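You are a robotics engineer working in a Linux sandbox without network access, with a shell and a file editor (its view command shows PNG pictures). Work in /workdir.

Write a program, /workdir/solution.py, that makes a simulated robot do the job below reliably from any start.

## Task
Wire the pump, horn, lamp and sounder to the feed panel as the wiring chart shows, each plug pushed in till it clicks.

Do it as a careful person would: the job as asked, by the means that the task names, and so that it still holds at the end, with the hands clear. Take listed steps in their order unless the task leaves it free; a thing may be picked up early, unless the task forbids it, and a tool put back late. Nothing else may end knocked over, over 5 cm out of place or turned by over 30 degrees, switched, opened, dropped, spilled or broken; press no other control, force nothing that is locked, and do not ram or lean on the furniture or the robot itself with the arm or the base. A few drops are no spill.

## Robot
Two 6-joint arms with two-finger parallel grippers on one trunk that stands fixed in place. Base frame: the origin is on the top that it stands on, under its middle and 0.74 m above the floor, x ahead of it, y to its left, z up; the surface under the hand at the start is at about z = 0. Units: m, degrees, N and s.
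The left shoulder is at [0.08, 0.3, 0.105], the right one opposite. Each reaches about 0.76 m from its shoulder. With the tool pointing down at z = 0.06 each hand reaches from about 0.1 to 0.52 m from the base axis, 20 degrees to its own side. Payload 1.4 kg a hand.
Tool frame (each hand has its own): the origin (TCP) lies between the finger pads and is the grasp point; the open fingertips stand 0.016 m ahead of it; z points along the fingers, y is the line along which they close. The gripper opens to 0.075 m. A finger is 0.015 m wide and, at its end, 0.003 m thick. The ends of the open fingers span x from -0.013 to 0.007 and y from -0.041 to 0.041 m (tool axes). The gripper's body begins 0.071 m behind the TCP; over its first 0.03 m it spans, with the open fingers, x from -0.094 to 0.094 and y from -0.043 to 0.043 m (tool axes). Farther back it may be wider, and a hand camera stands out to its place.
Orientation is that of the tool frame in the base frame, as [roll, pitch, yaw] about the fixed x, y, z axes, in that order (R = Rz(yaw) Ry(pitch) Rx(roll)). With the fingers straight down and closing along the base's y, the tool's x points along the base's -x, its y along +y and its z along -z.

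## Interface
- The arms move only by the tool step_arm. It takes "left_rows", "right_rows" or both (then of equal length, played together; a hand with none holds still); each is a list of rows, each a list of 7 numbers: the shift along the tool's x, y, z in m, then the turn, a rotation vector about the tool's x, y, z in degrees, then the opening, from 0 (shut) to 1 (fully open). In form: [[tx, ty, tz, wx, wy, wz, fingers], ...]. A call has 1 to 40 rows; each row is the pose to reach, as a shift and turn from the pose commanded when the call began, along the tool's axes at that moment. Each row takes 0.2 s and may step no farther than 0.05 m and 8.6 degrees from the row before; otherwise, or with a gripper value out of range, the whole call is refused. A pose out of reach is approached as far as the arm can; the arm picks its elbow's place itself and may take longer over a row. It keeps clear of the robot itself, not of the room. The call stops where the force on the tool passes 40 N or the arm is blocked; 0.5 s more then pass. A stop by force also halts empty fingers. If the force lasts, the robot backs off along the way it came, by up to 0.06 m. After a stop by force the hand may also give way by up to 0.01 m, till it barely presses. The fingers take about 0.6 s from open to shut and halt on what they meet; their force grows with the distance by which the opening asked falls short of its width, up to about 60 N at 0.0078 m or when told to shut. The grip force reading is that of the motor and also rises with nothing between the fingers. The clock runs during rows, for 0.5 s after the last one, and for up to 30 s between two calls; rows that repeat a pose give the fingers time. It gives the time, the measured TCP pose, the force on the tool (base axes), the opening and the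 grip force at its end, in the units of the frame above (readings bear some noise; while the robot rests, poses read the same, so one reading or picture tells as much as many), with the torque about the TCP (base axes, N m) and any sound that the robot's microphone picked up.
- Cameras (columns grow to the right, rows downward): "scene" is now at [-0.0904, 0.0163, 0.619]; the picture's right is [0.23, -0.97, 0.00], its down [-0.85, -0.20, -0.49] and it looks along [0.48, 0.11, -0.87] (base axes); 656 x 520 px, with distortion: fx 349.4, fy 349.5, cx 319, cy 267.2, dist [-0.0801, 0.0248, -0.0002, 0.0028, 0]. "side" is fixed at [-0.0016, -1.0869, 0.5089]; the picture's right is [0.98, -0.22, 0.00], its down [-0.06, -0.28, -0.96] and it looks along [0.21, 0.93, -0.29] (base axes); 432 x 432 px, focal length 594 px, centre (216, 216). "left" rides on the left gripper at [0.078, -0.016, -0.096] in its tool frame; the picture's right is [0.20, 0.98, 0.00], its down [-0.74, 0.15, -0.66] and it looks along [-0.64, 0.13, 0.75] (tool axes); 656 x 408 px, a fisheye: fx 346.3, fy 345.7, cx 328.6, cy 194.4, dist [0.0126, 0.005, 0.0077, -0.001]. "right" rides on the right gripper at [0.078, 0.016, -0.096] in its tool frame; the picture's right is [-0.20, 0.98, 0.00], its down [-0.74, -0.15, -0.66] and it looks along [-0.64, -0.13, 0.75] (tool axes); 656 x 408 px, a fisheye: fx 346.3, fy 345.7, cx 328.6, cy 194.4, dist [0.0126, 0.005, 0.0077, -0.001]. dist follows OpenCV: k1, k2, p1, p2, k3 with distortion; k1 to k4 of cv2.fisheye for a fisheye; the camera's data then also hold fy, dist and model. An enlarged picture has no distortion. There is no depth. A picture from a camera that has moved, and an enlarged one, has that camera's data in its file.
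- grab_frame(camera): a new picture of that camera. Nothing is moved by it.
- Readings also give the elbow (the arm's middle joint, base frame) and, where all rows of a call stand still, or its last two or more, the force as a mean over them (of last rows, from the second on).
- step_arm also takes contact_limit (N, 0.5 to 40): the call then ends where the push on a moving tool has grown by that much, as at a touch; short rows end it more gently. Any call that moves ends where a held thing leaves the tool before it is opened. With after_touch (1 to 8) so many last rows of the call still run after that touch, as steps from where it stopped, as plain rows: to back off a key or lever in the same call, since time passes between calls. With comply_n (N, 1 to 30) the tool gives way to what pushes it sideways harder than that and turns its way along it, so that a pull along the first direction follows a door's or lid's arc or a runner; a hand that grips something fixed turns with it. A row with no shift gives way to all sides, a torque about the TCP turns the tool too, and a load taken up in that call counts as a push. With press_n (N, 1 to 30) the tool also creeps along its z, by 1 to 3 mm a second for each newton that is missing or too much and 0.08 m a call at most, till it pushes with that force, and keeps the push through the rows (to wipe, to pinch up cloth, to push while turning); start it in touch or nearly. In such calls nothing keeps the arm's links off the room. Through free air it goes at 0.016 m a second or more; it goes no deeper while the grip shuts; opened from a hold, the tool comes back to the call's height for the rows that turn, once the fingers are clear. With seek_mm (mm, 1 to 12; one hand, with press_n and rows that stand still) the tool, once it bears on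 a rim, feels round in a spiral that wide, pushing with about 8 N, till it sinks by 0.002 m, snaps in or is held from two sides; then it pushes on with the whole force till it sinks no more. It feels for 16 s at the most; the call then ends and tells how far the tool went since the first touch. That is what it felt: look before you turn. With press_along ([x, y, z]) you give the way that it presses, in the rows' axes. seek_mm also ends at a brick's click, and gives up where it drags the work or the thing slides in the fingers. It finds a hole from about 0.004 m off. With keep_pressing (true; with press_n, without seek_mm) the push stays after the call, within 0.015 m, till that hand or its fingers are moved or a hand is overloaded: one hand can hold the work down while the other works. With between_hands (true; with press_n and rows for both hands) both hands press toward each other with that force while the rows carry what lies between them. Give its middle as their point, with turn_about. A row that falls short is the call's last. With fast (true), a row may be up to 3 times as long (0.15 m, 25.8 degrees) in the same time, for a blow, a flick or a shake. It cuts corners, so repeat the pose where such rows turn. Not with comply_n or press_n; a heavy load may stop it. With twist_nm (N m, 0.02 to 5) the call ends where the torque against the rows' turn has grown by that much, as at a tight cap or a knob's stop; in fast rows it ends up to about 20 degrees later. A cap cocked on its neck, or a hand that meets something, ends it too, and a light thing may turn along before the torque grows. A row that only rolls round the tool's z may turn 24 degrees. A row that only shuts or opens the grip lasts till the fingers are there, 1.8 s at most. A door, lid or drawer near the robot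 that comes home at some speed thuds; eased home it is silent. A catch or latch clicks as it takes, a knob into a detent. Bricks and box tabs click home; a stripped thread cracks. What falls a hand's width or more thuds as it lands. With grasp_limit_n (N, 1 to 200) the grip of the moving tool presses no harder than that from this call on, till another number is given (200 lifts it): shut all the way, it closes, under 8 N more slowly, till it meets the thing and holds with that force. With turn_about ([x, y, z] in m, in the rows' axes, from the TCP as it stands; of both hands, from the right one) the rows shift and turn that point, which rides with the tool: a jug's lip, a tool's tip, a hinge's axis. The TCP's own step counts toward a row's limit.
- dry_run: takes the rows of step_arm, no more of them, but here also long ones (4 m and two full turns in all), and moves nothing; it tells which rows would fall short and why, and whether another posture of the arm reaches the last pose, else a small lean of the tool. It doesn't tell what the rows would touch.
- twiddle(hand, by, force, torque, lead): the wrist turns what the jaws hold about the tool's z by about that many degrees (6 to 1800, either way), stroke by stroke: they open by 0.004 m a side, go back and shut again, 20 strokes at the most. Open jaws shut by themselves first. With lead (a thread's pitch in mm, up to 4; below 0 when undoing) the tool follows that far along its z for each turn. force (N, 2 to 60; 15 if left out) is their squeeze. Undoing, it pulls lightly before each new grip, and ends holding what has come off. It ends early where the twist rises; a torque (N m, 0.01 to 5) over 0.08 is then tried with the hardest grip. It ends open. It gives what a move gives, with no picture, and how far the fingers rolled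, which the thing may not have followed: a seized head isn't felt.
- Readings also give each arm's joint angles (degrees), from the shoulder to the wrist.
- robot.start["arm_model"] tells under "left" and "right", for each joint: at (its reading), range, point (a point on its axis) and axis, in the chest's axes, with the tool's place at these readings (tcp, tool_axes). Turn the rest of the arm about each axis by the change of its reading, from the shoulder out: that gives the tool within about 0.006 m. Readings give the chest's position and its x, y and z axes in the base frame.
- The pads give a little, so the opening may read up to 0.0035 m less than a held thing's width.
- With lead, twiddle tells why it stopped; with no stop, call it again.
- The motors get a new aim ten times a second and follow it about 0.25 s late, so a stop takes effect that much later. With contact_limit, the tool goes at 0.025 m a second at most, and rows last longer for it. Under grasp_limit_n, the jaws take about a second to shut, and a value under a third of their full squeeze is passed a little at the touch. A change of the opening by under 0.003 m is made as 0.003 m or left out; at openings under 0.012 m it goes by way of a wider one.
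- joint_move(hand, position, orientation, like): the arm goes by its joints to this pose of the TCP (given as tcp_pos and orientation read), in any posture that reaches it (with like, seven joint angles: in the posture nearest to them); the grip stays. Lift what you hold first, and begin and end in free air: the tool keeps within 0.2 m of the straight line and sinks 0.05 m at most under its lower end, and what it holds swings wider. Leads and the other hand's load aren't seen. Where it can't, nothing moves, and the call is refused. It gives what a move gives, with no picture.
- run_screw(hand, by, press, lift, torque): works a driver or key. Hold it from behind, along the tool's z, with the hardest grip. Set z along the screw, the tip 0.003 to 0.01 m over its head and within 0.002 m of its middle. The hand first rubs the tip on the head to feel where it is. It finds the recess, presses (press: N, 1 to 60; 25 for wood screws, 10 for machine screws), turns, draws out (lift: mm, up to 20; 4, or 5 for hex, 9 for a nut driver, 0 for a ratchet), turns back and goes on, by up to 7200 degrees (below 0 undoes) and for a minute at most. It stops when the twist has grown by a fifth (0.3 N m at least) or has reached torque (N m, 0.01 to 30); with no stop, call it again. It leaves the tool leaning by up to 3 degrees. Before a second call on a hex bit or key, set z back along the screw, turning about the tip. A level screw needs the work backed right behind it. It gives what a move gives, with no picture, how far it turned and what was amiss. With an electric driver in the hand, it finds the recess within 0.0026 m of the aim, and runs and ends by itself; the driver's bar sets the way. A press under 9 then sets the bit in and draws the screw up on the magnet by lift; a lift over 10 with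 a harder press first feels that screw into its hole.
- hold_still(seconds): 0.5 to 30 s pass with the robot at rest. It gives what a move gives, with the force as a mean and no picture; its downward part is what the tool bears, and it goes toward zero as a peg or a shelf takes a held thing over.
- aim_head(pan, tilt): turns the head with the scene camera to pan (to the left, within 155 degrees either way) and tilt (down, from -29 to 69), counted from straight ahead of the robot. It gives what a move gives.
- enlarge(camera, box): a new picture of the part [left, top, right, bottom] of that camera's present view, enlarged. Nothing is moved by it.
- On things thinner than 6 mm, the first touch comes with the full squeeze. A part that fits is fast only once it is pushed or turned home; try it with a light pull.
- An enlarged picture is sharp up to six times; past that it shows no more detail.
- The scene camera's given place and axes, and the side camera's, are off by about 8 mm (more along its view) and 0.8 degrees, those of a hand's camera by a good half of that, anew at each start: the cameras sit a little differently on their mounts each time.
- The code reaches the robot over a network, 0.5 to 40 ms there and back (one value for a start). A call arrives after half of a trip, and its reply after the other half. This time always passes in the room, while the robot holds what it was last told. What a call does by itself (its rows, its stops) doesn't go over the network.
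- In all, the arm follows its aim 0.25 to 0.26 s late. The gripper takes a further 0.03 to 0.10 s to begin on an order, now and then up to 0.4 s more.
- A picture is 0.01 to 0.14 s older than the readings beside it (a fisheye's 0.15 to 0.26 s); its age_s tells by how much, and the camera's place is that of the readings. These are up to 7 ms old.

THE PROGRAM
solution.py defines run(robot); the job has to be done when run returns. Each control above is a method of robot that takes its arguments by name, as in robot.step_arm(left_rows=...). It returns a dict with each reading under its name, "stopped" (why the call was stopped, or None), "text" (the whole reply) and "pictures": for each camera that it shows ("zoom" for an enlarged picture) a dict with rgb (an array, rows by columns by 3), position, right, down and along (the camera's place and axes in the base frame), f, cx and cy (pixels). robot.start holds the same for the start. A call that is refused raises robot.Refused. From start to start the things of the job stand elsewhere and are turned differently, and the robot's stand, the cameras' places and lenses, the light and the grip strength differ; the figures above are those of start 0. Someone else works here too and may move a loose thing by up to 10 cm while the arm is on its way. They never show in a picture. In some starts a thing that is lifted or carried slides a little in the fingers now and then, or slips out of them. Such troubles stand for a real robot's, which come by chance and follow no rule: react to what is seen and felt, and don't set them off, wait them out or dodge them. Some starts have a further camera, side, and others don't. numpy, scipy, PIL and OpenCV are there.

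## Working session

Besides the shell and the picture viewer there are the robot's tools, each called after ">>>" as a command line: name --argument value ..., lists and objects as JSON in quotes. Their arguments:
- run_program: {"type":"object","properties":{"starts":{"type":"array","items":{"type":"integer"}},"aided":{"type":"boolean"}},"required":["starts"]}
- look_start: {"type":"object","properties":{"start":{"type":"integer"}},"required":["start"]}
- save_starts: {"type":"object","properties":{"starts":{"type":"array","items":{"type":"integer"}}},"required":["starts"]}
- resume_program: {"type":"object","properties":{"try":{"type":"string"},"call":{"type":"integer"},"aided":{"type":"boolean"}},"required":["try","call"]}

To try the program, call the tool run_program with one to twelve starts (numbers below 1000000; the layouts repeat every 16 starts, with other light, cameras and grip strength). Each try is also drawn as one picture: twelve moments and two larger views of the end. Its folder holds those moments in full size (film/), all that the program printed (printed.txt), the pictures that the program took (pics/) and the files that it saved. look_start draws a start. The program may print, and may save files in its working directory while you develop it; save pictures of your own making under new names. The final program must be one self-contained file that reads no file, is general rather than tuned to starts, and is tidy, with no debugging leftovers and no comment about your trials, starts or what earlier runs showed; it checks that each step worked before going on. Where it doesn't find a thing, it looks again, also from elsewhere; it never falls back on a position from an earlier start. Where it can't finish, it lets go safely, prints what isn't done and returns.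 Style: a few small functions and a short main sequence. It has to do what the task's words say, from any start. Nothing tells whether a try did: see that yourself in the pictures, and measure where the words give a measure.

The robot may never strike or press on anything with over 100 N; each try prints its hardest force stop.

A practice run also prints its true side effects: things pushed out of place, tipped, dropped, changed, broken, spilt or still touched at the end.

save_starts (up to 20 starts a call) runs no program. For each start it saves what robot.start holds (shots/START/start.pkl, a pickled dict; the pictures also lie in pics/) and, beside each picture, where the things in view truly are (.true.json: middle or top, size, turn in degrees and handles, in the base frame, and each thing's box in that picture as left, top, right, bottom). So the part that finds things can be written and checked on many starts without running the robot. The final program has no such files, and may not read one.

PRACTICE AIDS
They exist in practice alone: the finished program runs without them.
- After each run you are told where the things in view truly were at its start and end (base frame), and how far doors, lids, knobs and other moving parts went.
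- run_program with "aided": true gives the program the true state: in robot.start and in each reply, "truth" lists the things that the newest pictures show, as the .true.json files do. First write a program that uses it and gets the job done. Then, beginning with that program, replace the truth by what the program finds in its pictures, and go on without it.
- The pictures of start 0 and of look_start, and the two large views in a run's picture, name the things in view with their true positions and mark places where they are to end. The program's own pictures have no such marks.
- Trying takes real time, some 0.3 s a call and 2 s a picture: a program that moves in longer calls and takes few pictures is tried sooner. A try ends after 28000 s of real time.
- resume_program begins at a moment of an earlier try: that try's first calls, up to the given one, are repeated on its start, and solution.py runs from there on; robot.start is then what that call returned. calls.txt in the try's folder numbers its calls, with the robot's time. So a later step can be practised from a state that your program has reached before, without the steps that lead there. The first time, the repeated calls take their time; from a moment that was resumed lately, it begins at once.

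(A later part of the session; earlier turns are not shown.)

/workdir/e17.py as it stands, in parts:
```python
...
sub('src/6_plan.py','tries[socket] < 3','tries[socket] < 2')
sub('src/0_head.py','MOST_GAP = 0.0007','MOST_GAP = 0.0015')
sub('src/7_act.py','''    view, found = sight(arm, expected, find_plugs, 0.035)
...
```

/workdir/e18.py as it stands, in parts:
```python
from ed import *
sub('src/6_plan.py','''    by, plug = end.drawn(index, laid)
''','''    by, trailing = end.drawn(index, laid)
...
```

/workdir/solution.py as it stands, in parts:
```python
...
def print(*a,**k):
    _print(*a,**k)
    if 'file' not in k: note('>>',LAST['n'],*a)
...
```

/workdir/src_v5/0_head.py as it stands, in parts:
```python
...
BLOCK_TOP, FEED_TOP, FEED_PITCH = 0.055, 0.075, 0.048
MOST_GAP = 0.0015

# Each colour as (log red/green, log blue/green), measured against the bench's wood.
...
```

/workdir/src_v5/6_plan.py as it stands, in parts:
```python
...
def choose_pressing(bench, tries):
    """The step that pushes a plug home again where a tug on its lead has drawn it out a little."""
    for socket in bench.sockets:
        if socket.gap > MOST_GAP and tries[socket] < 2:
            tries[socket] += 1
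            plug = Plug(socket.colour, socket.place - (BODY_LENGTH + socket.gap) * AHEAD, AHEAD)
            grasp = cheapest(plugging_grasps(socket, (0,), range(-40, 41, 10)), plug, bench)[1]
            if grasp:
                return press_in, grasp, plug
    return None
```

```bash
cd /workdir && cat src/3_find.py src/4_job.py src/5_fit.py; cat devlog.py
```

```text
# ---------------------------------------------------------------- finding things

@dataclass(eq=False)
class Socket:
    name: str
    place: np.ndarray
    colour: str = ""
    feed: bool = False
    seated: bool = False
    gap: float = 0.0
    tilts: dict = None


@dataclass(eq=False)
class Plug:
    colour: str
    rear: np.ndarray
    aim: np.ndarray
    score: float = 0.0

    @property
    def middle(self):
        return self.rear + self.aim * BODY_LENGTH / 2

    @property
    def point(self):
        return self.rear + self.aim * (BODY_LENGTH + PIN_LENGTH)


def grid(middle, across, along, half_size, step):
    """Points on a plane, as rows by columns by 3."""
    columns, rows = (np.arange(-round(half / step), round(half / step) + 1) * step for half in half_size)
    return middle + columns[None, :, None] * across + rows[:, None, None] * along


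def find_rings(view, middle, half_size):
    """The middles of the white socket rings on an upright plane, the clearest first."""
    points = grid(middle, LEFT, UP, half_size, 0.0005)
    radii = length(grid(0, LEFT, UP, (0.013, 0.013), 0.0005))
    ring = np.float32((radii > HOLE_RADIUS) & (radii < RING_RADIUS))
    score = cv2.matchTemplate(np.float32(view.sample(view.rgb.min(2), points)), ring, cv2.TM_CCOEFF_NORMED)
    peaks = (score == cv2.dilate(score, np.ones((51, 51)))) & (score > 0.5)
    edge = len(ring) // 2
    return points[edge:-edge, edge:-edge][peaks][np.argsort(-score[peaks])]


def feed_row(rings):
    """The four rings that stand evenly in a close row, from left to right."""
    for four in itertools.combinations(rings[:12], 4):
        row = np.array(sorted(four, key=lambda ring: -ring[1]))
        steps = row[:-1] - row[1:]
        if length(steps - steps.mean(0)).max() < 0.004 and length(steps.mean(0) - FEED_PITCH * LEFT) < 0.012:
            return row
    raise Trouble("the four sockets of the feed panel are not in view")


def colour_masks(view):
    """Where a picture has each lead's colour, and where it is black. Its nearer half shows the wood to compare with."""
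    smooth = cv2.GaussianBlur(np.float32(view.rgb), (0, 0), 0.7) + 4
    slant = view.rays(np.indices(smooth.shape[1::-1]).T)[..., 2]
    wood = (slant < np.median(slant)) & (smooth.max(2) > 70) & (smooth.min(2) > 0.45 * smooth.max(2))
    if wood.mean() < 0.02:
        raise Trouble("the bench is not in view")
    logs = np.log(smooth / np.median(smooth[wood], 0))
    red, blue = logs[..., 0] - logs[..., 1], logs[..., 2] - logs[..., 1]
    dark = logs.max(2) < -0.6
    orange = (red > 0.15) & (blue < -0.25) & (red < -1.2 * blue) & (logs[..., 0] > -0.45)
    fringe = cv2.blur(np.float32(orange), (5, 5)) > 0.1
    masks = {
        "orange": orange,
        "brown": (red > 0.13) & (blue > -0.45) & (blue < 0.2) & (red > -1.1 * blue) & (logs.mean(2) < 0.05) & ~fringe,
        "purple": (red > 0) & (blue > 0.4),
        "grey": (red < -0.06) & (blue > 0.11) & (blue < 0.45) & ~dark,
        "black": dark,
    }
    return {name: np.float32(mask) for name, mask in masks.items()}


def on_plugs(view, rears, aims, pattern):
    """Lay a pattern of points (along the plug, across it, toward the camera) on many plug poses."""
    across = unit(np.cross(view.eye - rears, aims))
    return rears[:, None] + pattern @ np.stack([aims, across, np.cross(aims, across)], 1)


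def spots(along, across, out=0.0):
    """A pattern of points from millimetres along and across a plug."""
    return np.array([(a, b, out) for a in along for b in across]) / 1000


def find_plugs(view, masks, colour, height):
    """The plugs of a colour that lie at about this height, the best first: body, black relief, cable."""
    own, black = masks[colour], masks["black"] * (1 - masks[colour])
    scale = view.focal / length(view.at_height(np.array(own.shape[::-1]) / 2, height) - view.eye)

    def round_about(mask, size):
        return cv2.blur(mask, (int(size * scale) | 1,) * 2)

    def share(mask, pattern):
        return view.sample(mask, on_plugs(view, middles - aim * BODY_LENGTH / 2, aim, pattern)).mean(1)

    likely = (round_about(own, 0.008) > 0.6) & (round_about(own, 0.04) < 0.55) & (round_about(black, 0.045) > 0.005)
    step = max(1, round(0.0015 * scale))
    middles = view.at_height(np.argwhere(likely[::step, ::step])[:30000, ::-1] * step, height)
    if not len(middles):
        return []
    best, aims = np.zeros(len(middles)), np.zeros((len(middles), 3))
    for heading in np.arange(0, 360, 7.5):
        aim = np.tile(turn(UP, heading) @ AHEAD, (len(middles), 1))
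        body = share(own, spots(range(2, 27, 4), (-5.5, -3, 0, 3, 5.5), 3))
        beside = share(own, np.r_[spots(range(2, 27, 4), (-11, 11)), spots((-8, -14, -20), (-8, 8)), spots((32, 35), (-6, 6), 7)])
        relief = share(black, spots((-2, -4.5, -7, -9.5), (-2, 0, 2), 2))
        bare = 1 - share(black, spots(range(-18, 27, 6), (-13, 13)))
        cable = np.minimum(2 * share(own, spots((-15, -17, -19), (-2, 0, 2))), 1)
        score = (body - 1.5 * beside) * np.sqrt(relief * bare * (0.4 + 0.6 * cable))
        aims[score > best] = aim[score > best]
        best = np.maximum(best, score)
    plugs = []
    for index in np.argsort(-best)[:np.sum(best > 0.28)]:
        if all(length(middles[index] - plug.middle) > 0.02 for plug in plugs):
            plugs.append(Plug(colour, middles[index] - aims[index] * BODY_LENGTH / 2, aims[index], best[index]))
    return plugs


def find_cable(view, masks, colour, height):
    """Short stretches of a lead's cable, each given like a plug whose rear end lies there."""
    places = view.at_height(np.argwhere(masks[colour][::2, ::2])[:, ::-1] * 2, height)
    places = places[RANDOM.permutation(len(places))[:5000]]
    if not len(places):
        return []
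    aims, scores = np.array([turn(UP, heading) @ AHEAD for heading in range(0, 180, 6)]), []
    for aim in aims:
        on, off = (view.sample(masks[colour], on_plugs(view, places, np.tile(aim, (len(places), 1)), pattern)).mean(1)
                   for pattern in (spots(range(-15, 16, 3), (-1, 0, 1)), spots(range(-15, 16, 3), (-6, 6))))
        scores.append(on - 2 * off)
    best, aims, stretches = np.max(scores, 0), aims[np.argmax(scores, 0)], []
    for index in np.argsort(-best)[:np.sum(best > 0.6)]:
        if all(length(places[index] - stretch.rear) > 0.015 for stretch in stretches):
            stretches.append(Plug(colour, places[index], aims[index], best[index]))
    return stretches


# ---------------------------------------------------------------- reading the job

def word_shape(brightness):
    """The word on a white field, cut out and stretched to one size, so that two words can be compared."""
    white = np.percentile(brightness, 90)
    _, labels, stats, _ = cv2.connectedComponentsWithStats(np.uint8(brightness > 0.75 * white), connectivity=4)
    field = np.zeros(brightness.shape, np.uint8)
    outline = cv2.convexHull(np.argwhere(labels == 1 + stats[1:, 4].argmax())[:, ::-1].astype(np.int32))
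    field = cv2.erode(cv2.fillConvexPoly(field, outline, 1), np.ones((3, 3)))
    _, labels, stats, _ = cv2.connectedComponentsWithStats(field * (brightness < 0.6 * white))
    letters = 1 + np.flatnonzero(stats[1:, 3] > 0.7 * stats[1:, 3].max(initial=0))
    if not len(letters):
        raise Trouble("a label cannot be read")
    left, top, width, height = cv2.boundingRect(np.uint8(np.isin(labels, letters)))
    word = cv2.GaussianBlur(cv2.resize(np.float32(brightness[top:top + height, left:left + width]), (64, 20)), (0, 0), 1)
    return unit((word - word.mean()).ravel())


def pair_off(costs):
    return linear_sum_assignment(costs)[1]


def read_chart(view, middle):
    """The chart's rows from the top down: the colour of each lead and the shape of its device's name."""
    lean = unit(UP + 0.35 * AHEAD)
    rgb = view.sample(view.rgb, grid(middle + 0.16 * AHEAD + 0.15 * UP, -LEFT, -lean, (0.32, 0.16), 0.0004))
    brightness = cv2.GaussianBlur(rgb.min(2), (0, 0), 1)
    paper = brightness > 0.85 * cv2.dilate(brightness, np.ones((25, 25)))
    _, _, stats, _ = cv2.connectedComponentsWithStats(np.uint8(paper), connectivity=4)
    boxes = [box for box in stats[1:, :4] if 200 < box[2] < 400 and 2.5 < box[2] / box[3] < 6]
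    boxes = [box for box in boxes if sum((abs(box - other)[[0, 2, 3]] < (40, 25, 12)).all() for other in boxes) > 2]
    if len(boxes) != len(COLOURS):
        raise Trouble("the chart cannot be read")
    tints, words = [], []
    for left, top, width, height in sorted(boxes, key=lambda box: box[1]):
        row, column = int(top + 0.75 * height), int(left - 0.1 * width)
        tint = np.log(rgb[row - 4:row + 5, column - 4:column + 5].mean((0, 1)) + 4)
        tints.append(tint[[0, 2]] - tint[1])
        words.append(word_shape(brightness[top:top + height, left:left + width]))
    known = np.array(list(COLOURS.values()))
    names = np.array(list(COLOURS))[pair_off(length((tints - np.mean(tints, 0))[:, None] - (known - known.mean(0))))]
    return names.tolist(), np.array(words)


def rings_on_bench(view, middle, half_width, half_height):
    found = find_rings(view, middle, (half_width, half_height))
    return view.at_height(view.pixels(found), SOCKET_HEIGHT)


def read_job(head):
    """All the sockets, each with the colour of the lead that belongs in it."""
    wide = head.look((0.25, -0.35, 0), (0.55, 0.35, 0.08))
    feeds = feed_row(rings_on_bench(wide, np.array([0.4, 0, SOCKET_HEIGHT]), 0.35, 0.14))
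    middle = feeds.mean(0)
    colours, words = read_chart(head.look(middle + (0.1, -0.28, 0), middle + (0.22, 0.28, 0.25)), middle)
    devices, labels = [], []
    for side in (1, -1):
        centre = middle + side * 0.27 * LEFT
        view = head.look(centre - (0.03, 0.17, 0.03), centre + (0.05, 0.17, 0.05))
        for ring in rings_on_bench(view, centre, 0.17, 0.025)[:2]:
            top = grid(ring + (0.011, 0, BLOCK_TOP - SOCKET_HEIGHT), -LEFT, -AHEAD, (0.03, 0.016), 0.0003)
            devices.append(ring)
            labels.append(word_shape(view.sample(view.rgb.min(2), top)))
    if len(devices) != len(words):
        raise Trouble("not every device's socket is in view")
    likeness = words @ np.array(labels).T
    sockets = []
    for row, (colour, device) in enumerate(zip(colours, pair_off(-likeness))):
        sockets.append(Socket(f"feed {row + 1}", feeds[row], colour, feed=True))
        sockets.append(Socket(f"the device of row {row + 1}", devices[device], colour))
    return sockets


def read_job_from_somewhere(head):
    for pan in (0, 8, -8, 16, -16):
        head.aim(pan)
        with suppress(Trouble):
            return read_job(head)
    raise Trouble("the chart, the labels and the sockets cannot all be read")


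# ---------------------------------------------------------------- measuring from close by

def search(score, size):
    """The point near 0, in units of its uncertainty, that scores best in ever sharper pictures."""
    trials = RANDOM.normal(size=(2000, size))
    for blur in np.repeat((0.0008, 0.0004, 0.0002, 0.0001), 4):
        values = score(trials, blur) - 0.004 * (trials ** 2).sum(1)
        best = trials[np.argsort(-values)[:40]]
        scatter = RANDOM.multivariate_normal(np.zeros(size), 0.5 * np.cov(best.T) + (50 * blur) ** 2 * np.eye(size), 440)
        trials = np.r_[best, np.tile(best, (11, 1)) + scatter]
    return best[:10].mean(0), values.max()


def slopes(image, sigma):
    """How much each channel steps up across an edge, to the right and downward."""
    sigma = max(sigma, 0.8)
    smooth = cv2.GaussianBlur(np.float32(image), (0, 0), sigma)
    right, down = (np.atleast_3d(cv2.Sobel(smooth, -1, *order, scale=0.31 * sigma)) for order in ((1, 0), (0, 1)))
    nearby = cv2.dilate(np.sqrt((right ** 2 + down ** 2).sum(2)), np.ones((int(3 * sigma) | 1,) * 2))
    return np.array([right, down]) / (nearby + 4 + 0.12 * np.atleast_3d(smooth).mean(2))[..., None]


def edge_steps(view, slope, strokes):
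    """The steps in a picture across and along short strokes in space; two points in a row make a stroke."""
    pixels = np.float32(view.pixels(strokes))
    along = unit(pixels[:, 1::2] - pixels[:, ::2])[..., None]
    right, down = (np.atleast_3d(cv2.remap(part, (pixels[:, 1::2] + pixels[:, ::2]) / 2, None, cv2.INTER_LINEAR))
                   for part in slope)
    return right * along[:, :, 1] - down * along[:, :, 0], right * along[:, :, 0] + down * along[:, :, 1]


def arc(along, radius, angles):
    """Strokes round a plug's axis; angle 0 faces the camera."""
    ends = np.radians(np.add.outer(angles, (-3, 3)).ravel())
    return np.c_[np.full(len(ends), along), radius * np.sin(ends), radius * np.cos(ends)]


def flanks(alongs, radii, angle):
    """Strokes down both sides of a cylinder or cone."""
    shares = np.add.outer(np.linspace(0.15, 0.85, 6), (-0.02, 0.02)).ravel()
    along, radius = np.interp(shares, (0, 1), alongs), np.interp(shares, (0, 1), radii)
    return np.concatenate([np.c_[along, radius * np.sin(side), radius * np.cos(side)] for side in np.radians((angle, -angle))])


def plug_outline(view, plug):
    """The strokes of a plug's outline as a camera behind it sees it."""
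    behind = (plug.rear - view.eye) @ plug.aim
    aside = length(np.cross(plug.rear - view.eye, plug.aim))
    taper = (RELIEF_RADII[0] - RELIEF_RADII[1]) / RELIEF_LENGTH
    body, relief = np.degrees(np.arccos(np.clip(np.array([BODY_RADIUS, RELIEF_RADII[0] - taper * behind]) / aside, -1, 1)))
    return np.concatenate([
        arc(SHOULDERS[1], BODY_RADIUS, range(-60, 61, 6)), flanks(SHOULDERS, (BODY_RADIUS, BODY_RADIUS), body),
        arc(SHOULDERS[0], BODY_RADIUS, np.r_[-125:-84:8, 85:126:8]), arc(0, FACE_RADIUS, range(-108, 109, 12)),
        arc(0, RELIEF_RADII[0], range(-100, 101, 10)), flanks((0, -RELIEF_LENGTH), RELIEF_RADII, relief),
        arc(-RELIEF_LENGTH, RELIEF_RADII[1], range(-75, 76, 15)), arc(-RELIEF_LENGTH, CABLE_RADIUS, range(-75, 76, 15))])


def fit_plug(view, guess, shifts, sway):
    """Fit a plug's outline near a guess. `shifts` and `sway` are how far its place and aim may be off."""
    outline, scale = plug_outline(view, guess), view.focal / length(guess.rear - view.eye)
    slope = cache(lambda blur: slopes(view.rgb, max(blur, 0.00025) * scale))

    def poses(trials):
        return guess.rear + trials[:, :3] @ shifts, unit(guess.aim + trials[:, 3:] @ sway)

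    def score(trials, blur):
        across, along = edge_steps(view, slope(blur), on_plugs(view, *poses(trials), outline))
        return np.maximum(length(across) - length(along), 0).mean(1)

    best, value = search(score, 5)
    rears, aims = poses(best[None])
    return Plug(guess.colour, rears[0], aims[0], value)


def fit_ring(view, guess, across, deep):
    """The middle of a socket's ring, which may be partly hidden, and how much of its outline was seen."""
    outline = np.r_[arc(0, RING_RADIUS, np.arange(0, 360, 6)), arc(0, HOLE_RADIUS, np.arange(0, 360, 12))[::-1]]
    shifts = np.array([deep * unit(guess - view.eye), across * LEFT, across * UP])
    scale = view.focal / length(guess - view.eye)
    slope = cache(lambda blur: slopes(view.rgb.min(2), blur * scale))

    def score(trials, blur):
        steps, along = edge_steps(view, slope(blur), (guess + trials @ shifts)[:, None] + outline)
        return np.maximum(steps - abs(along), 0).mean((1, 2))

    best, value = search(score, 3)
    return guess + best @ shifts, value


def measure_gap(head, socket):
    """How far a seated plug stands out from its socket's ring."""
    view = head.look(socket.place - (0.05, 0.025, 0.02), socket.place + (0.01, 0.025, 0.02))
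    ring = fit_ring(view, socket.place, 0.0007, 0.0001)[0]
    guess = Plug(socket.colour, ring - (BODY_LENGTH + 0.002) * AHEAD, AHEAD)
    plug = fit_plug(view, guess, np.diag([0.003, 0.0007, 0.0005]), np.array([0.03 * LEFT, 0.02 * UP]))
    return (ring - plug.rear) @ AHEAD - BODY_LENGTH


def find_skew(view):
    """The small turn of a camera that makes the edges of the panel and the blocks level or upright."""
    ends = cv2.createLineSegmentDetector().detect(cv2.cvtColor(view.rgb, cv2.COLOR_RGB2GRAY))[0].reshape(-1, 2, 2)
    ends = ends[(length(ends[:, 0] - ends[:, 1]) > 20) & (view.rays(ends)[..., 2].max(1) < 0.03)]
    weights = np.minimum(length(ends[:, 0] - ends[:, 1]), 120)
    normals = unit(np.cross(view.rays(ends[:, 0]), view.rays(ends[:, 1])))

    def score(trials, blur):
        askew = abs(Rotation.from_rotvec(0.04 * trials).as_matrix()[:, 1:] @ normals.T).min(1)
        return 2 * np.exp(-(askew / (20 * blur)) ** 2) @ weights / weights.sum()

    return Rotation.from_rotvec(0.04 * search(score, 3)[0]).as_matrix()


def find_fingertips(view, axes):
    """The pixels of the two fingertips, seen dark against the wall."""
    brightness = cv2.GaussianBlur(view.rgb.max(2), (0, 0), 1)
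    dark = np.uint8(brightness < 0.6 * np.median(brightness[:len(brightness) // 3]))
    _, labels, stats, _ = cv2.connectedComponentsWithStats(cv2.morphologyEx(dark, cv2.MORPH_OPEN, np.ones((3, 3))))
    fingers = [index for index in np.argsort(-stats[:, 4]) if index and stats[index, [1, 3]].sum() == len(dark)][:2]
    if len(fingers) < 2:
        raise Trouble("the fingertips are not in view")
    tips = []
    for index in sorted(fingers, key=lambda index: stats[index, 0]):
        pixels = np.argwhere(labels == index)[:, ::-1]
        reach = pixels @ unit(axes[:, 2] @ view.axes[:, :2])
        tips.append(pixels[reach > reach.max() - 3].mean(0))
    return np.array(tips)


def calibrate_camera(arm):
    """Find where the hand's camera truly sits, from how it sees the fingertips."""
    arm.opening = 0.8
    for swivel in (0, -20, 20):
        arm.swing(RAISED + np.radians([swivel, 0, 0, 0, 0, 0]))
        view = arm.look(arm.tip, 0.05)
        tips = arm.tip + np.outer((-1, 1), arm.axes[:, 1]) * (arm.gap / 2 + 0.0015)
        with suppress(Trouble):
            seen = find_fingertips(view, arm.axes)
            fit = least_squares(lambda error: (view.pixels(tips - arm.axes @ error) - seen).ravel(), np.zeros(3))
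            if abs(fit.fun).max() < 6 and length(fit.x) < 0.025:
                arm.eye += fit.x
                return
    raise Trouble(f"the {arm.name} camera does not find the fingertips")


def calibrate_reach(arm, sockets):
    """Find how the arm's own coordinates differ from the head camera's, from the feed panel's sockets."""
    middle = np.mean([socket.place for socket in sockets if socket.feed], 0)
    side = np.sign(arm.pivots[0, 1])
    for back, aside in ((0.11, 0.05), (0.09, 0.09), (0.12, 0.02)):
        with suppress(Trouble):
            arm.go(middle + (-back, side * aside, 0.095), tool_axes(0, 30))
            view = arm.look(middle, 0.13)
            row = feed_row(find_rings(view, middle, (0.14, 0.06)))
            scale = 3 * FEED_PITCH / length(row[0] - row[-1])
            arm.offset = view.eye + scale * (row.mean(0) - view.eye) - middle
            return
    raise Trouble(f"the {arm.name} camera does not find the feed panel")



# ================= dev logging (not part of the final program)
import pickle, traceback, time as _time
np.set_printoptions(precision=1,suppress=True,linewidth=200)
T0=_time.time(); LOG=[]; LAST={'n':0}; OUT=open('dev.txt','w')
def note(*a): print(*a,file=OUT,flush=True)
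def vd(v):
    d=dict(v.__dict__); d['rgb']=cv2.imencode('.png',d['rgb'])[1]; return d
def true_plug(col,near):
    T=[t for t in LAST.get('truth') or [] if t['name']==col+' plug']
    if not T: return None
    t=dict(min(T,key=lambda t:length(np.array(t['centre'])-near)))
    lead=[l for l in LAST['truth'] if l['name']==col+' lead']
    t['dir']=bearing(t['centre']-min(np.array(lead[0]['corners']),key=lambda c:length(c-t['centre']))) if lead else np.nan
    return t
class Spy:
    def __init__(s,r): s.r=r; s.start=r.start; s.Refused=r.Refused; s.n=0
    def __getattr__(s,k):
        def f(**kw):
            r=getattr(s.r,k)(**kw); s.n+=1; LAST['n']=s.n; LAST['truth']=r.get('truth',LAST.get('truth'))
            h=[l for l in r['text'].splitlines() if 'heard' in l]
            if h or r.get('stopped'): note('   #',s.n,h,r.get('stopped'))
            if k=='dry_run' and 'every row' not in r['text']: LAST['dry']=LAST.get('dry',0)+1; LOG.append(('dry',s.n,r['text']))
            if k=='step_arm': LOG.append(('step',s.n,kw,{a:b for a,b in r.items() if a not in('pictures','text')}))
            return r
        return f
_fp,_fr,_fs,_cs,_ph,_run,_gr,_sp=fit_plug,fit_ring,find_skew,choose_step,push_home,run,get_ready,Bench.shows_plug
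def fit_plug(view,guess,shifts,sway):
    p=_fp(view,guess,shifts,sway); t=true_plug(guess.colour,p.middle)
    LOG.append(('plug',LAST['n'],vd(view),guess.__dict__,shifts,sway,p.__dict__,t))
    note('  fit',LAST['n'],guess.colour,'%.2f'%p.score,'moved',(p.rear-guess.rear)*1e3,'hd %.1f pitch %.1f'%(bearing(p.aim),np.degrees(np.arcsin(p.aim[2]))),
         *(('| est-true',(p.rear+0.014*p.aim-t['centre'])*1e3,'%.0f'%t['dir'],t['tilt']-90) if t else ()))
    return p
def fit_ring(view,guess,across,deep):
    c,v=_fr(view,guess,across,deep); LOG.append(('ring',LAST['n'],vd(view),guess,across,deep,c,v))
    note('  ring',LAST['n'],'%.2f'%v,'moved',(c-guess)*1e3,'at',c*1e3); return c,v
def find_skew(view):
    R=_fs(view); LOG.append(('skew',LAST['n'],vd(view),R)); note('  skew',LAST['n'],Rotation.from_matrix(R).as_rotvec(degrees=True)); return R
def choose_step(bench,arms,tries):
    LOG.append(('bench',LAST['n'],[vd(v) for v,m in bench.views],[dict(s.__dict__,tilts={a.name:t for a,t in s.tilts.items()}) for s in bench.sockets],[(a.eye.copy(),a.offset.copy()) for a in arms],{(k[0].name,k[1].__name__):v for k,v in tries.items() if isinstance(k,tuple)})); save()
    LOG.append(('failures',LAST['n'],[f.__dict__ for f in bench.failures]))
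    t=_time.time(); st=_cs(bench,arms,tries)
    if not st: note('>>',LAST['n'],'NO STEP'); return st
    g,p,q=st[1:]
    note('DO',LAST['n'],st[0].__name__,p.colour,g.arm.name,(g.along,g.swivel,g.tilt,g.roll),p.middle*1e3,'%.0f'%bearing(p.aim),'->',*((q.name,) if isinstance(q,Socket) else (q.middle*1e3,'%.0f'%bearing(q.aim))),'%.0fs dry-%d T%.0f'%(_time.time()-t,LAST.get('dry',0),_time.time()-T0)); return st
def push_home(arm,held,ring,steps):
    n=LAST['n']; ok=_ph(arm,held,ring,steps); LOG.append(('push',n,LAST['n'],ok,held.colour)); note('  PUSH',n,LAST['n']-n-1,ok); return ok
_mg,_cp=measure_gap,choose_pressing
FORCE=False; FORCED=set()
def measure_gap(head,socket):
    g=_mg(head,socket); t=true_plug(socket.colour,socket.place)
    note('GAP',LAST['n'],socket.name,socket.colour,'%.1f'%(g*1e3),t and t['centre']); return g
def choose_pressing(bench,tries):
    st=_cp(bench,tries)
    if not st and FORCE and len(FORCED)<1:
        s=bench.sockets[np.random.default_rng().choice([k for k in range(8) if k not in FORCED])]; FORCED.add(bench.sockets.index(s)); g=s.gap; s.gap=.0014
        st=_cp(bench,tries); s.gap=g
        if not st: note('>>',LAST['n'],'NO PRESS GRASP',s.name)
    if st: g,p=st[1:]; note('DO',LAST['n'],'press_in',p.colour,g.arm.name,(g.along,g.swivel,g.tilt,g.roll),p.middle*1e3)
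    save(); return st
def get_ready(robot,head,arms):
    S=_gr(robot,head,arms); note([(s.colour[0],(s.place*1e3).round()) for s in S],[a.offset*1e3 for a in arms],[''.join('%s%d'%(a.name[0],t) for a,t in s.tilts.items()) for s in S]); return S
def _shows(self,s):
    r=_sp(self,s)
    if not r: note('  NOT SHOWN',s.name,s.colour)
    return r
Bench.shows_plug=_shows
_print=print
def print(*a,**k):
    _print(*a,**k)
    if 'file' not in k: note('>>',LAST['n'],*a)
def save(): pickle.dump(LOG,open('log.pkl','wb'))
def run(robot):
    try: _run(Spy(robot))
    except Exception: traceback.print_exc()
    save()
```

```bash
cd /workdir && ls runs | tail -30 && for d in runs/029_*; do echo $d; grep GAP $d/dev.txt | tail -8 | awk '{printf "%s ", $0; print ""}' | sed -e 's/the device of row/dev/' | awk '{printf "%s | ", $0} END {print ""}' | sed -e 's/GAP [0-9]* //g'; done
```

```text
026_start26
026_start27
026_start29
026_start31
027_start36
027_start46
028_start32
028_start33
028_start34
028_start37
028_start38
028_start40
028_start41
028_start43
028_start44
028_start47
028_start52
028_start62
029_start35
029_start39
029_start42
029_start45
029_start49
029_start50
029_start54
029_start56
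029_start57
029_start60
029_start68
029_start78
runs/029_start35
feed 1 orange 0.1 [0.41, 0.042, 0.034]  | dev 1 orange -0.2 [0.41, 0.16, 0.034]  | feed 2 grey 0.1 [0.41, -0.006, 0.034]  | dev 2 grey 0.8 [0.41, -0.22, 0.034]  | feed 3 brown 0.3 [0.41, -0.054, 0.034]  | dev 3 brown -0.4 [0.41, 0.28, 0.034]  | feed 4 purple 0.0 [0.41, -0.102, 0.034]  | dev 4 purple 0.3 [0.41, -0.34, 0.034]  | 
runs/029_start39
feed 1 orange 0.3 [0.36, 0.091, 0.034]  | dev 1 orange -0.3 [0.36, 0.21, 0.034]  | feed 2 grey 0.4 [0.36, 0.044, 0.034]  | dev 2 grey 0.7 [0.36, -0.17, 0.033]  | feed 3 brown 0.6 [0.36, -0.004, 0.033]  | dev 3 brown -0.2 [0.36, 0.33, 0.034]  | feed 4 purple -0.2 [0.36, -0.052, 0.034]  | dev 4 purple -0.2 [0.36, -0.29, 0.034]  | 
runs/029_start42
feed 1 orange -0.1 [0.36, 0.192, 0.034]  | dev 1 orange 0.0 [0.36, 0.31, 0.034]  | feed 2 grey 0.5 [0.36, 0.144, 0.034]  | dev 2 grey -0.0 [0.36, -0.07, 0.034]  | feed 3 brown -0.1 [0.36, 0.096, 0.034]  | dev 3 brown -0.1 [0.36, 0.43, 0.034]  | feed 4 purple 0.2 [0.36, 0.048, 0.034]  | dev 4 purple 0.2 [0.36, -0.19, 0.034]  | 
runs/029_start45
feed 1 orange -0.8 [0.41, 0.042, 0.034]  | dev 1 orange -0.7 [0.41, 0.16, 0.034]  | feed 2 grey -0.9 [0.41, -0.006, 0.034]  | dev 2 grey -1.0 [0.41, -0.22, 0.034]  | feed 3 brown -0.7 [0.41, -0.054, 0.034]  | dev 3 brown -0.4 [0.41, 0.28, 0.034]  | feed 4 purple -1.0 [0.41, -0.102, 0.034]  | dev 4 purple -1.0 [0.41, -0.34, 0.034]  | 
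runs/029_start49
feed 1 orange 1.3 [0.359, 0.142, 0.033]  | dev 1 orange 0.3 [0.36, 0.259, 0.034]  | feed 2 grey 0.2 [0.36, 0.094, 0.034]  | dev 2 grey 0.3 [0.36, -0.12, 0.034]  | feed 3 brown 0.1 [0.36, 0.046, 0.034]  | dev 3 brown 0.2 [0.36, 0.38, 0.034]  | feed 4 purple -0.1 [0.36, -0.002, 0.034]  | dev 4 purple -0.0 [0.36, -0.24, 0.034]  | 
runs/029_start50
feed 1 orange -2.1 [0.41, 0.092, 0.035]  | dev 1 orange -1.1 [0.41, 0.21, 0.034]  | feed 2 grey -1.2 [0.409, 0.044, 0.034]  | dev 2 grey -1.1 [0.41, -0.17, 0.034]  | feed 3 brown -1.1 [0.41, -0.004, 0.034]  | dev 3 brown -0.1 [0.408, 0.33, 0.034]  | feed 4 purple -0.8 [0.41, -0.051, 0.034]  | dev 4 purple -0.9 [0.41, -0.29, 0.034]  | 
runs/029_start54
feed 1 orange -1.3 [0.359, 0.092, 0.035]  | dev 1 orange -0.3 [0.36, 0.21, 0.034]  | feed 2 grey -0.3 [0.36, 0.044, 0.034]  | dev 2 grey -0.1 [0.36, -0.17, 0.034]  | feed 3 brown -0.5 [0.36, -0.004, 0.034]  | dev 3 brown 0.3 [0.36, 0.33, 0.034]  | feed 4 purple -0.4 [0.36, -0.052, 0.034]  | dev 4 purple -0.6 [0.36, -0.29, 0.034]  | 
runs/029_start56
feed 1 orange -0.5 [0.31, 0.092, 0.034]  | dev 1 orange -0.6 [0.309, 0.21, 0.034]  | feed 2 grey -0.7 [0.31, 0.044, 0.034]  | dev 2 grey -0.6 [0.31, -0.17, 0.034]  | feed 3 brown 0.9 [0.309, -0.004, 0.033]  | dev 3 brown -1.4 [0.31, 0.33, 0.034]  | feed 4 purple 0.3 [0.308, -0.05, 0.034]  | dev 4 purple -0.7 [0.31, -0.29, 0.034]  | 
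runs/029_start57
feed 1 orange 0.0 [0.36, 0.042, 0.034]  | dev 1 orange 0.2 [0.36, 0.16, 0.034]  | feed 2 grey 0.5 [0.36, -0.006, 0.034]  | dev 2 grey 0.0 [0.36, -0.22, 0.034]  | feed 3 brown 0.1 [0.36, -0.054, 0.034]  | dev 3 brown 0.2 [0.36, 0.28, 0.034]  | feed 4 purple 0.3 [0.36, -0.102, 0.034]  | dev 4 purple 0.5 [0.36, -0.34, 0.034]  | 
runs/029_start60
feed 1 orange -0.1 [0.41, 0.042, 0.034]  | dev 1 orange -0.4 [0.41, 0.16, 0.034]  | feed 2 grey 0.4 [0.41, -0.006, 0.034]  | dev 2 grey -0.0 [0.41, -0.22, 0.034]  | feed 3 brown 0.4 [0.41, -0.054, 0.034]  | dev 3 brown -0.4 [0.41, 0.28, 0.034]  | feed 4 purple -0.2 [0.41, -0.102, 0.034]  | dev 4 purple 0.1 [0.41, -0.34, 0.034]  | 
runs/029_start68
feed 1 orange -0.9 [0.36, 0.092, 0.034]  | dev 1 orange -0.8 [0.36, 0.21, 0.034]  | feed 2 grey 0.5 [0.359, 0.043, 0.033]  | dev 2 grey -0.4 [0.36, -0.17, 0.034]  | feed 3 brown -0.6 [0.36, -0.004, 0.034]  | dev 3 brown 0.4 [0.359, 0.33, 0.033]  | feed 4 purple -0.8 [0.36, -0.052, 0.034]  | dev 4 purple -0.5 [0.36, -0.29, 0.034]  | 
runs/029_start78
feed 1 orange -0.5 [0.31, 0.092, 0.034]  | dev 1 orange 0.1 [0.31, 0.21, 0.033]  | feed 2 grey -0.4 [0.31, 0.044, 0.034]  | dev 2 grey -0.8 [0.31, -0.17, 0.034]  | feed 3 brown -0.4 [0.31, -0.004, 0.034]  | dev 3 brown -0.9 [0.31, 0.33, 0.034]  | feed 4 purple -0.7 [0.31, -0.052, 0.034]  | dev 4 purple -0.8 [0.31, -0.29, 0.034]  | 
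```

```bash
cd /workdir && cat > /tmp/e.py <<'EOF'
import re
def sub(f,a,b):
    s=open(f).read(); assert s.count(a)==1,(f,a,s.count(a)); open(f,'w').write(s.replace(a,b))
sub('src/0_head.py','''MOST_GAP = 0.0015
''','''
# A seated plug that stands out by SLIGHT_GAP is pushed again; one that stands out by MOST_GAP is not home.
SLIGHT_GAP, MOST_GAP = 0.0007, 0.002
''')
sub('src/6_plan.py','''        if socket.gap > MOST_GAP and tries[socket] < 2:''','''        if socket.gap > (MOST_GAP if tries[socket] else SLIGHT_GAP) and tries[socket] < 3:''')
EOF
python3 /tmp/e.py && ./mk.sh && python3 -m pyflakes solution.py; python3 -m flake8 --version; awk 'length>120 {print FILENAME": "FNR": "length}' solution.py; python3 - <<'EOF'
import ast,re
s=open('/workdir/solution.py').read()
t=ast.parse(s)
names=[]
for n in ast.walk(t):
    if isinstance(n,(ast.FunctionDef,ast.ClassDef)): names.append(n.name)
for n in t.body:
    if isinstance(n,ast.Assign):
        for x in ast.walk(n.targets[0]):
            if isinstance(x,ast.Name): names.append(x.id)
    if isinstance(n,(ast.Import,ast.ImportFrom)): names+= [a.asname or a.name for a in n.names]
for n in names:
    c=len(re.findall(r'\b'+n+r'\b',s))
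    if c<2: print('unused',n)
# attributes
for a in set(re.findall(r'self\.(\w+)',s)):
    if len(re.findall(r'\.'+a+r'\b',s))<2 and 'def '+a not in s: print('attr',a)
print(max((n.end_lineno-n.lineno,n.name) for n in ast.walk(t) if isinstance(n,ast.FunctionDef)))
EOF
```

```text
solution.py: 258: 125
solution.py: 313: 123
solution.py: 428: 130
solution.py: 474: 121
solution.py: 549: 121
solution.py: 582: 127
solution.py: 590: 123
solution.py: 595: 121
solution.py: 710: 126
solution.py: 763: 130
solution.py: 780: 122
solution.py: 859: 126
solution.py: 967: 123
solution.py: 1034: 121
solution.py: 1041: 134
solution.py: 1186: 122
solution.py: 1217: 121
solution.py: 1352: 124
unused run
(31, 'find_plugs')
python3.13: No module named pyflakes
python3.13: No module named flake8
```

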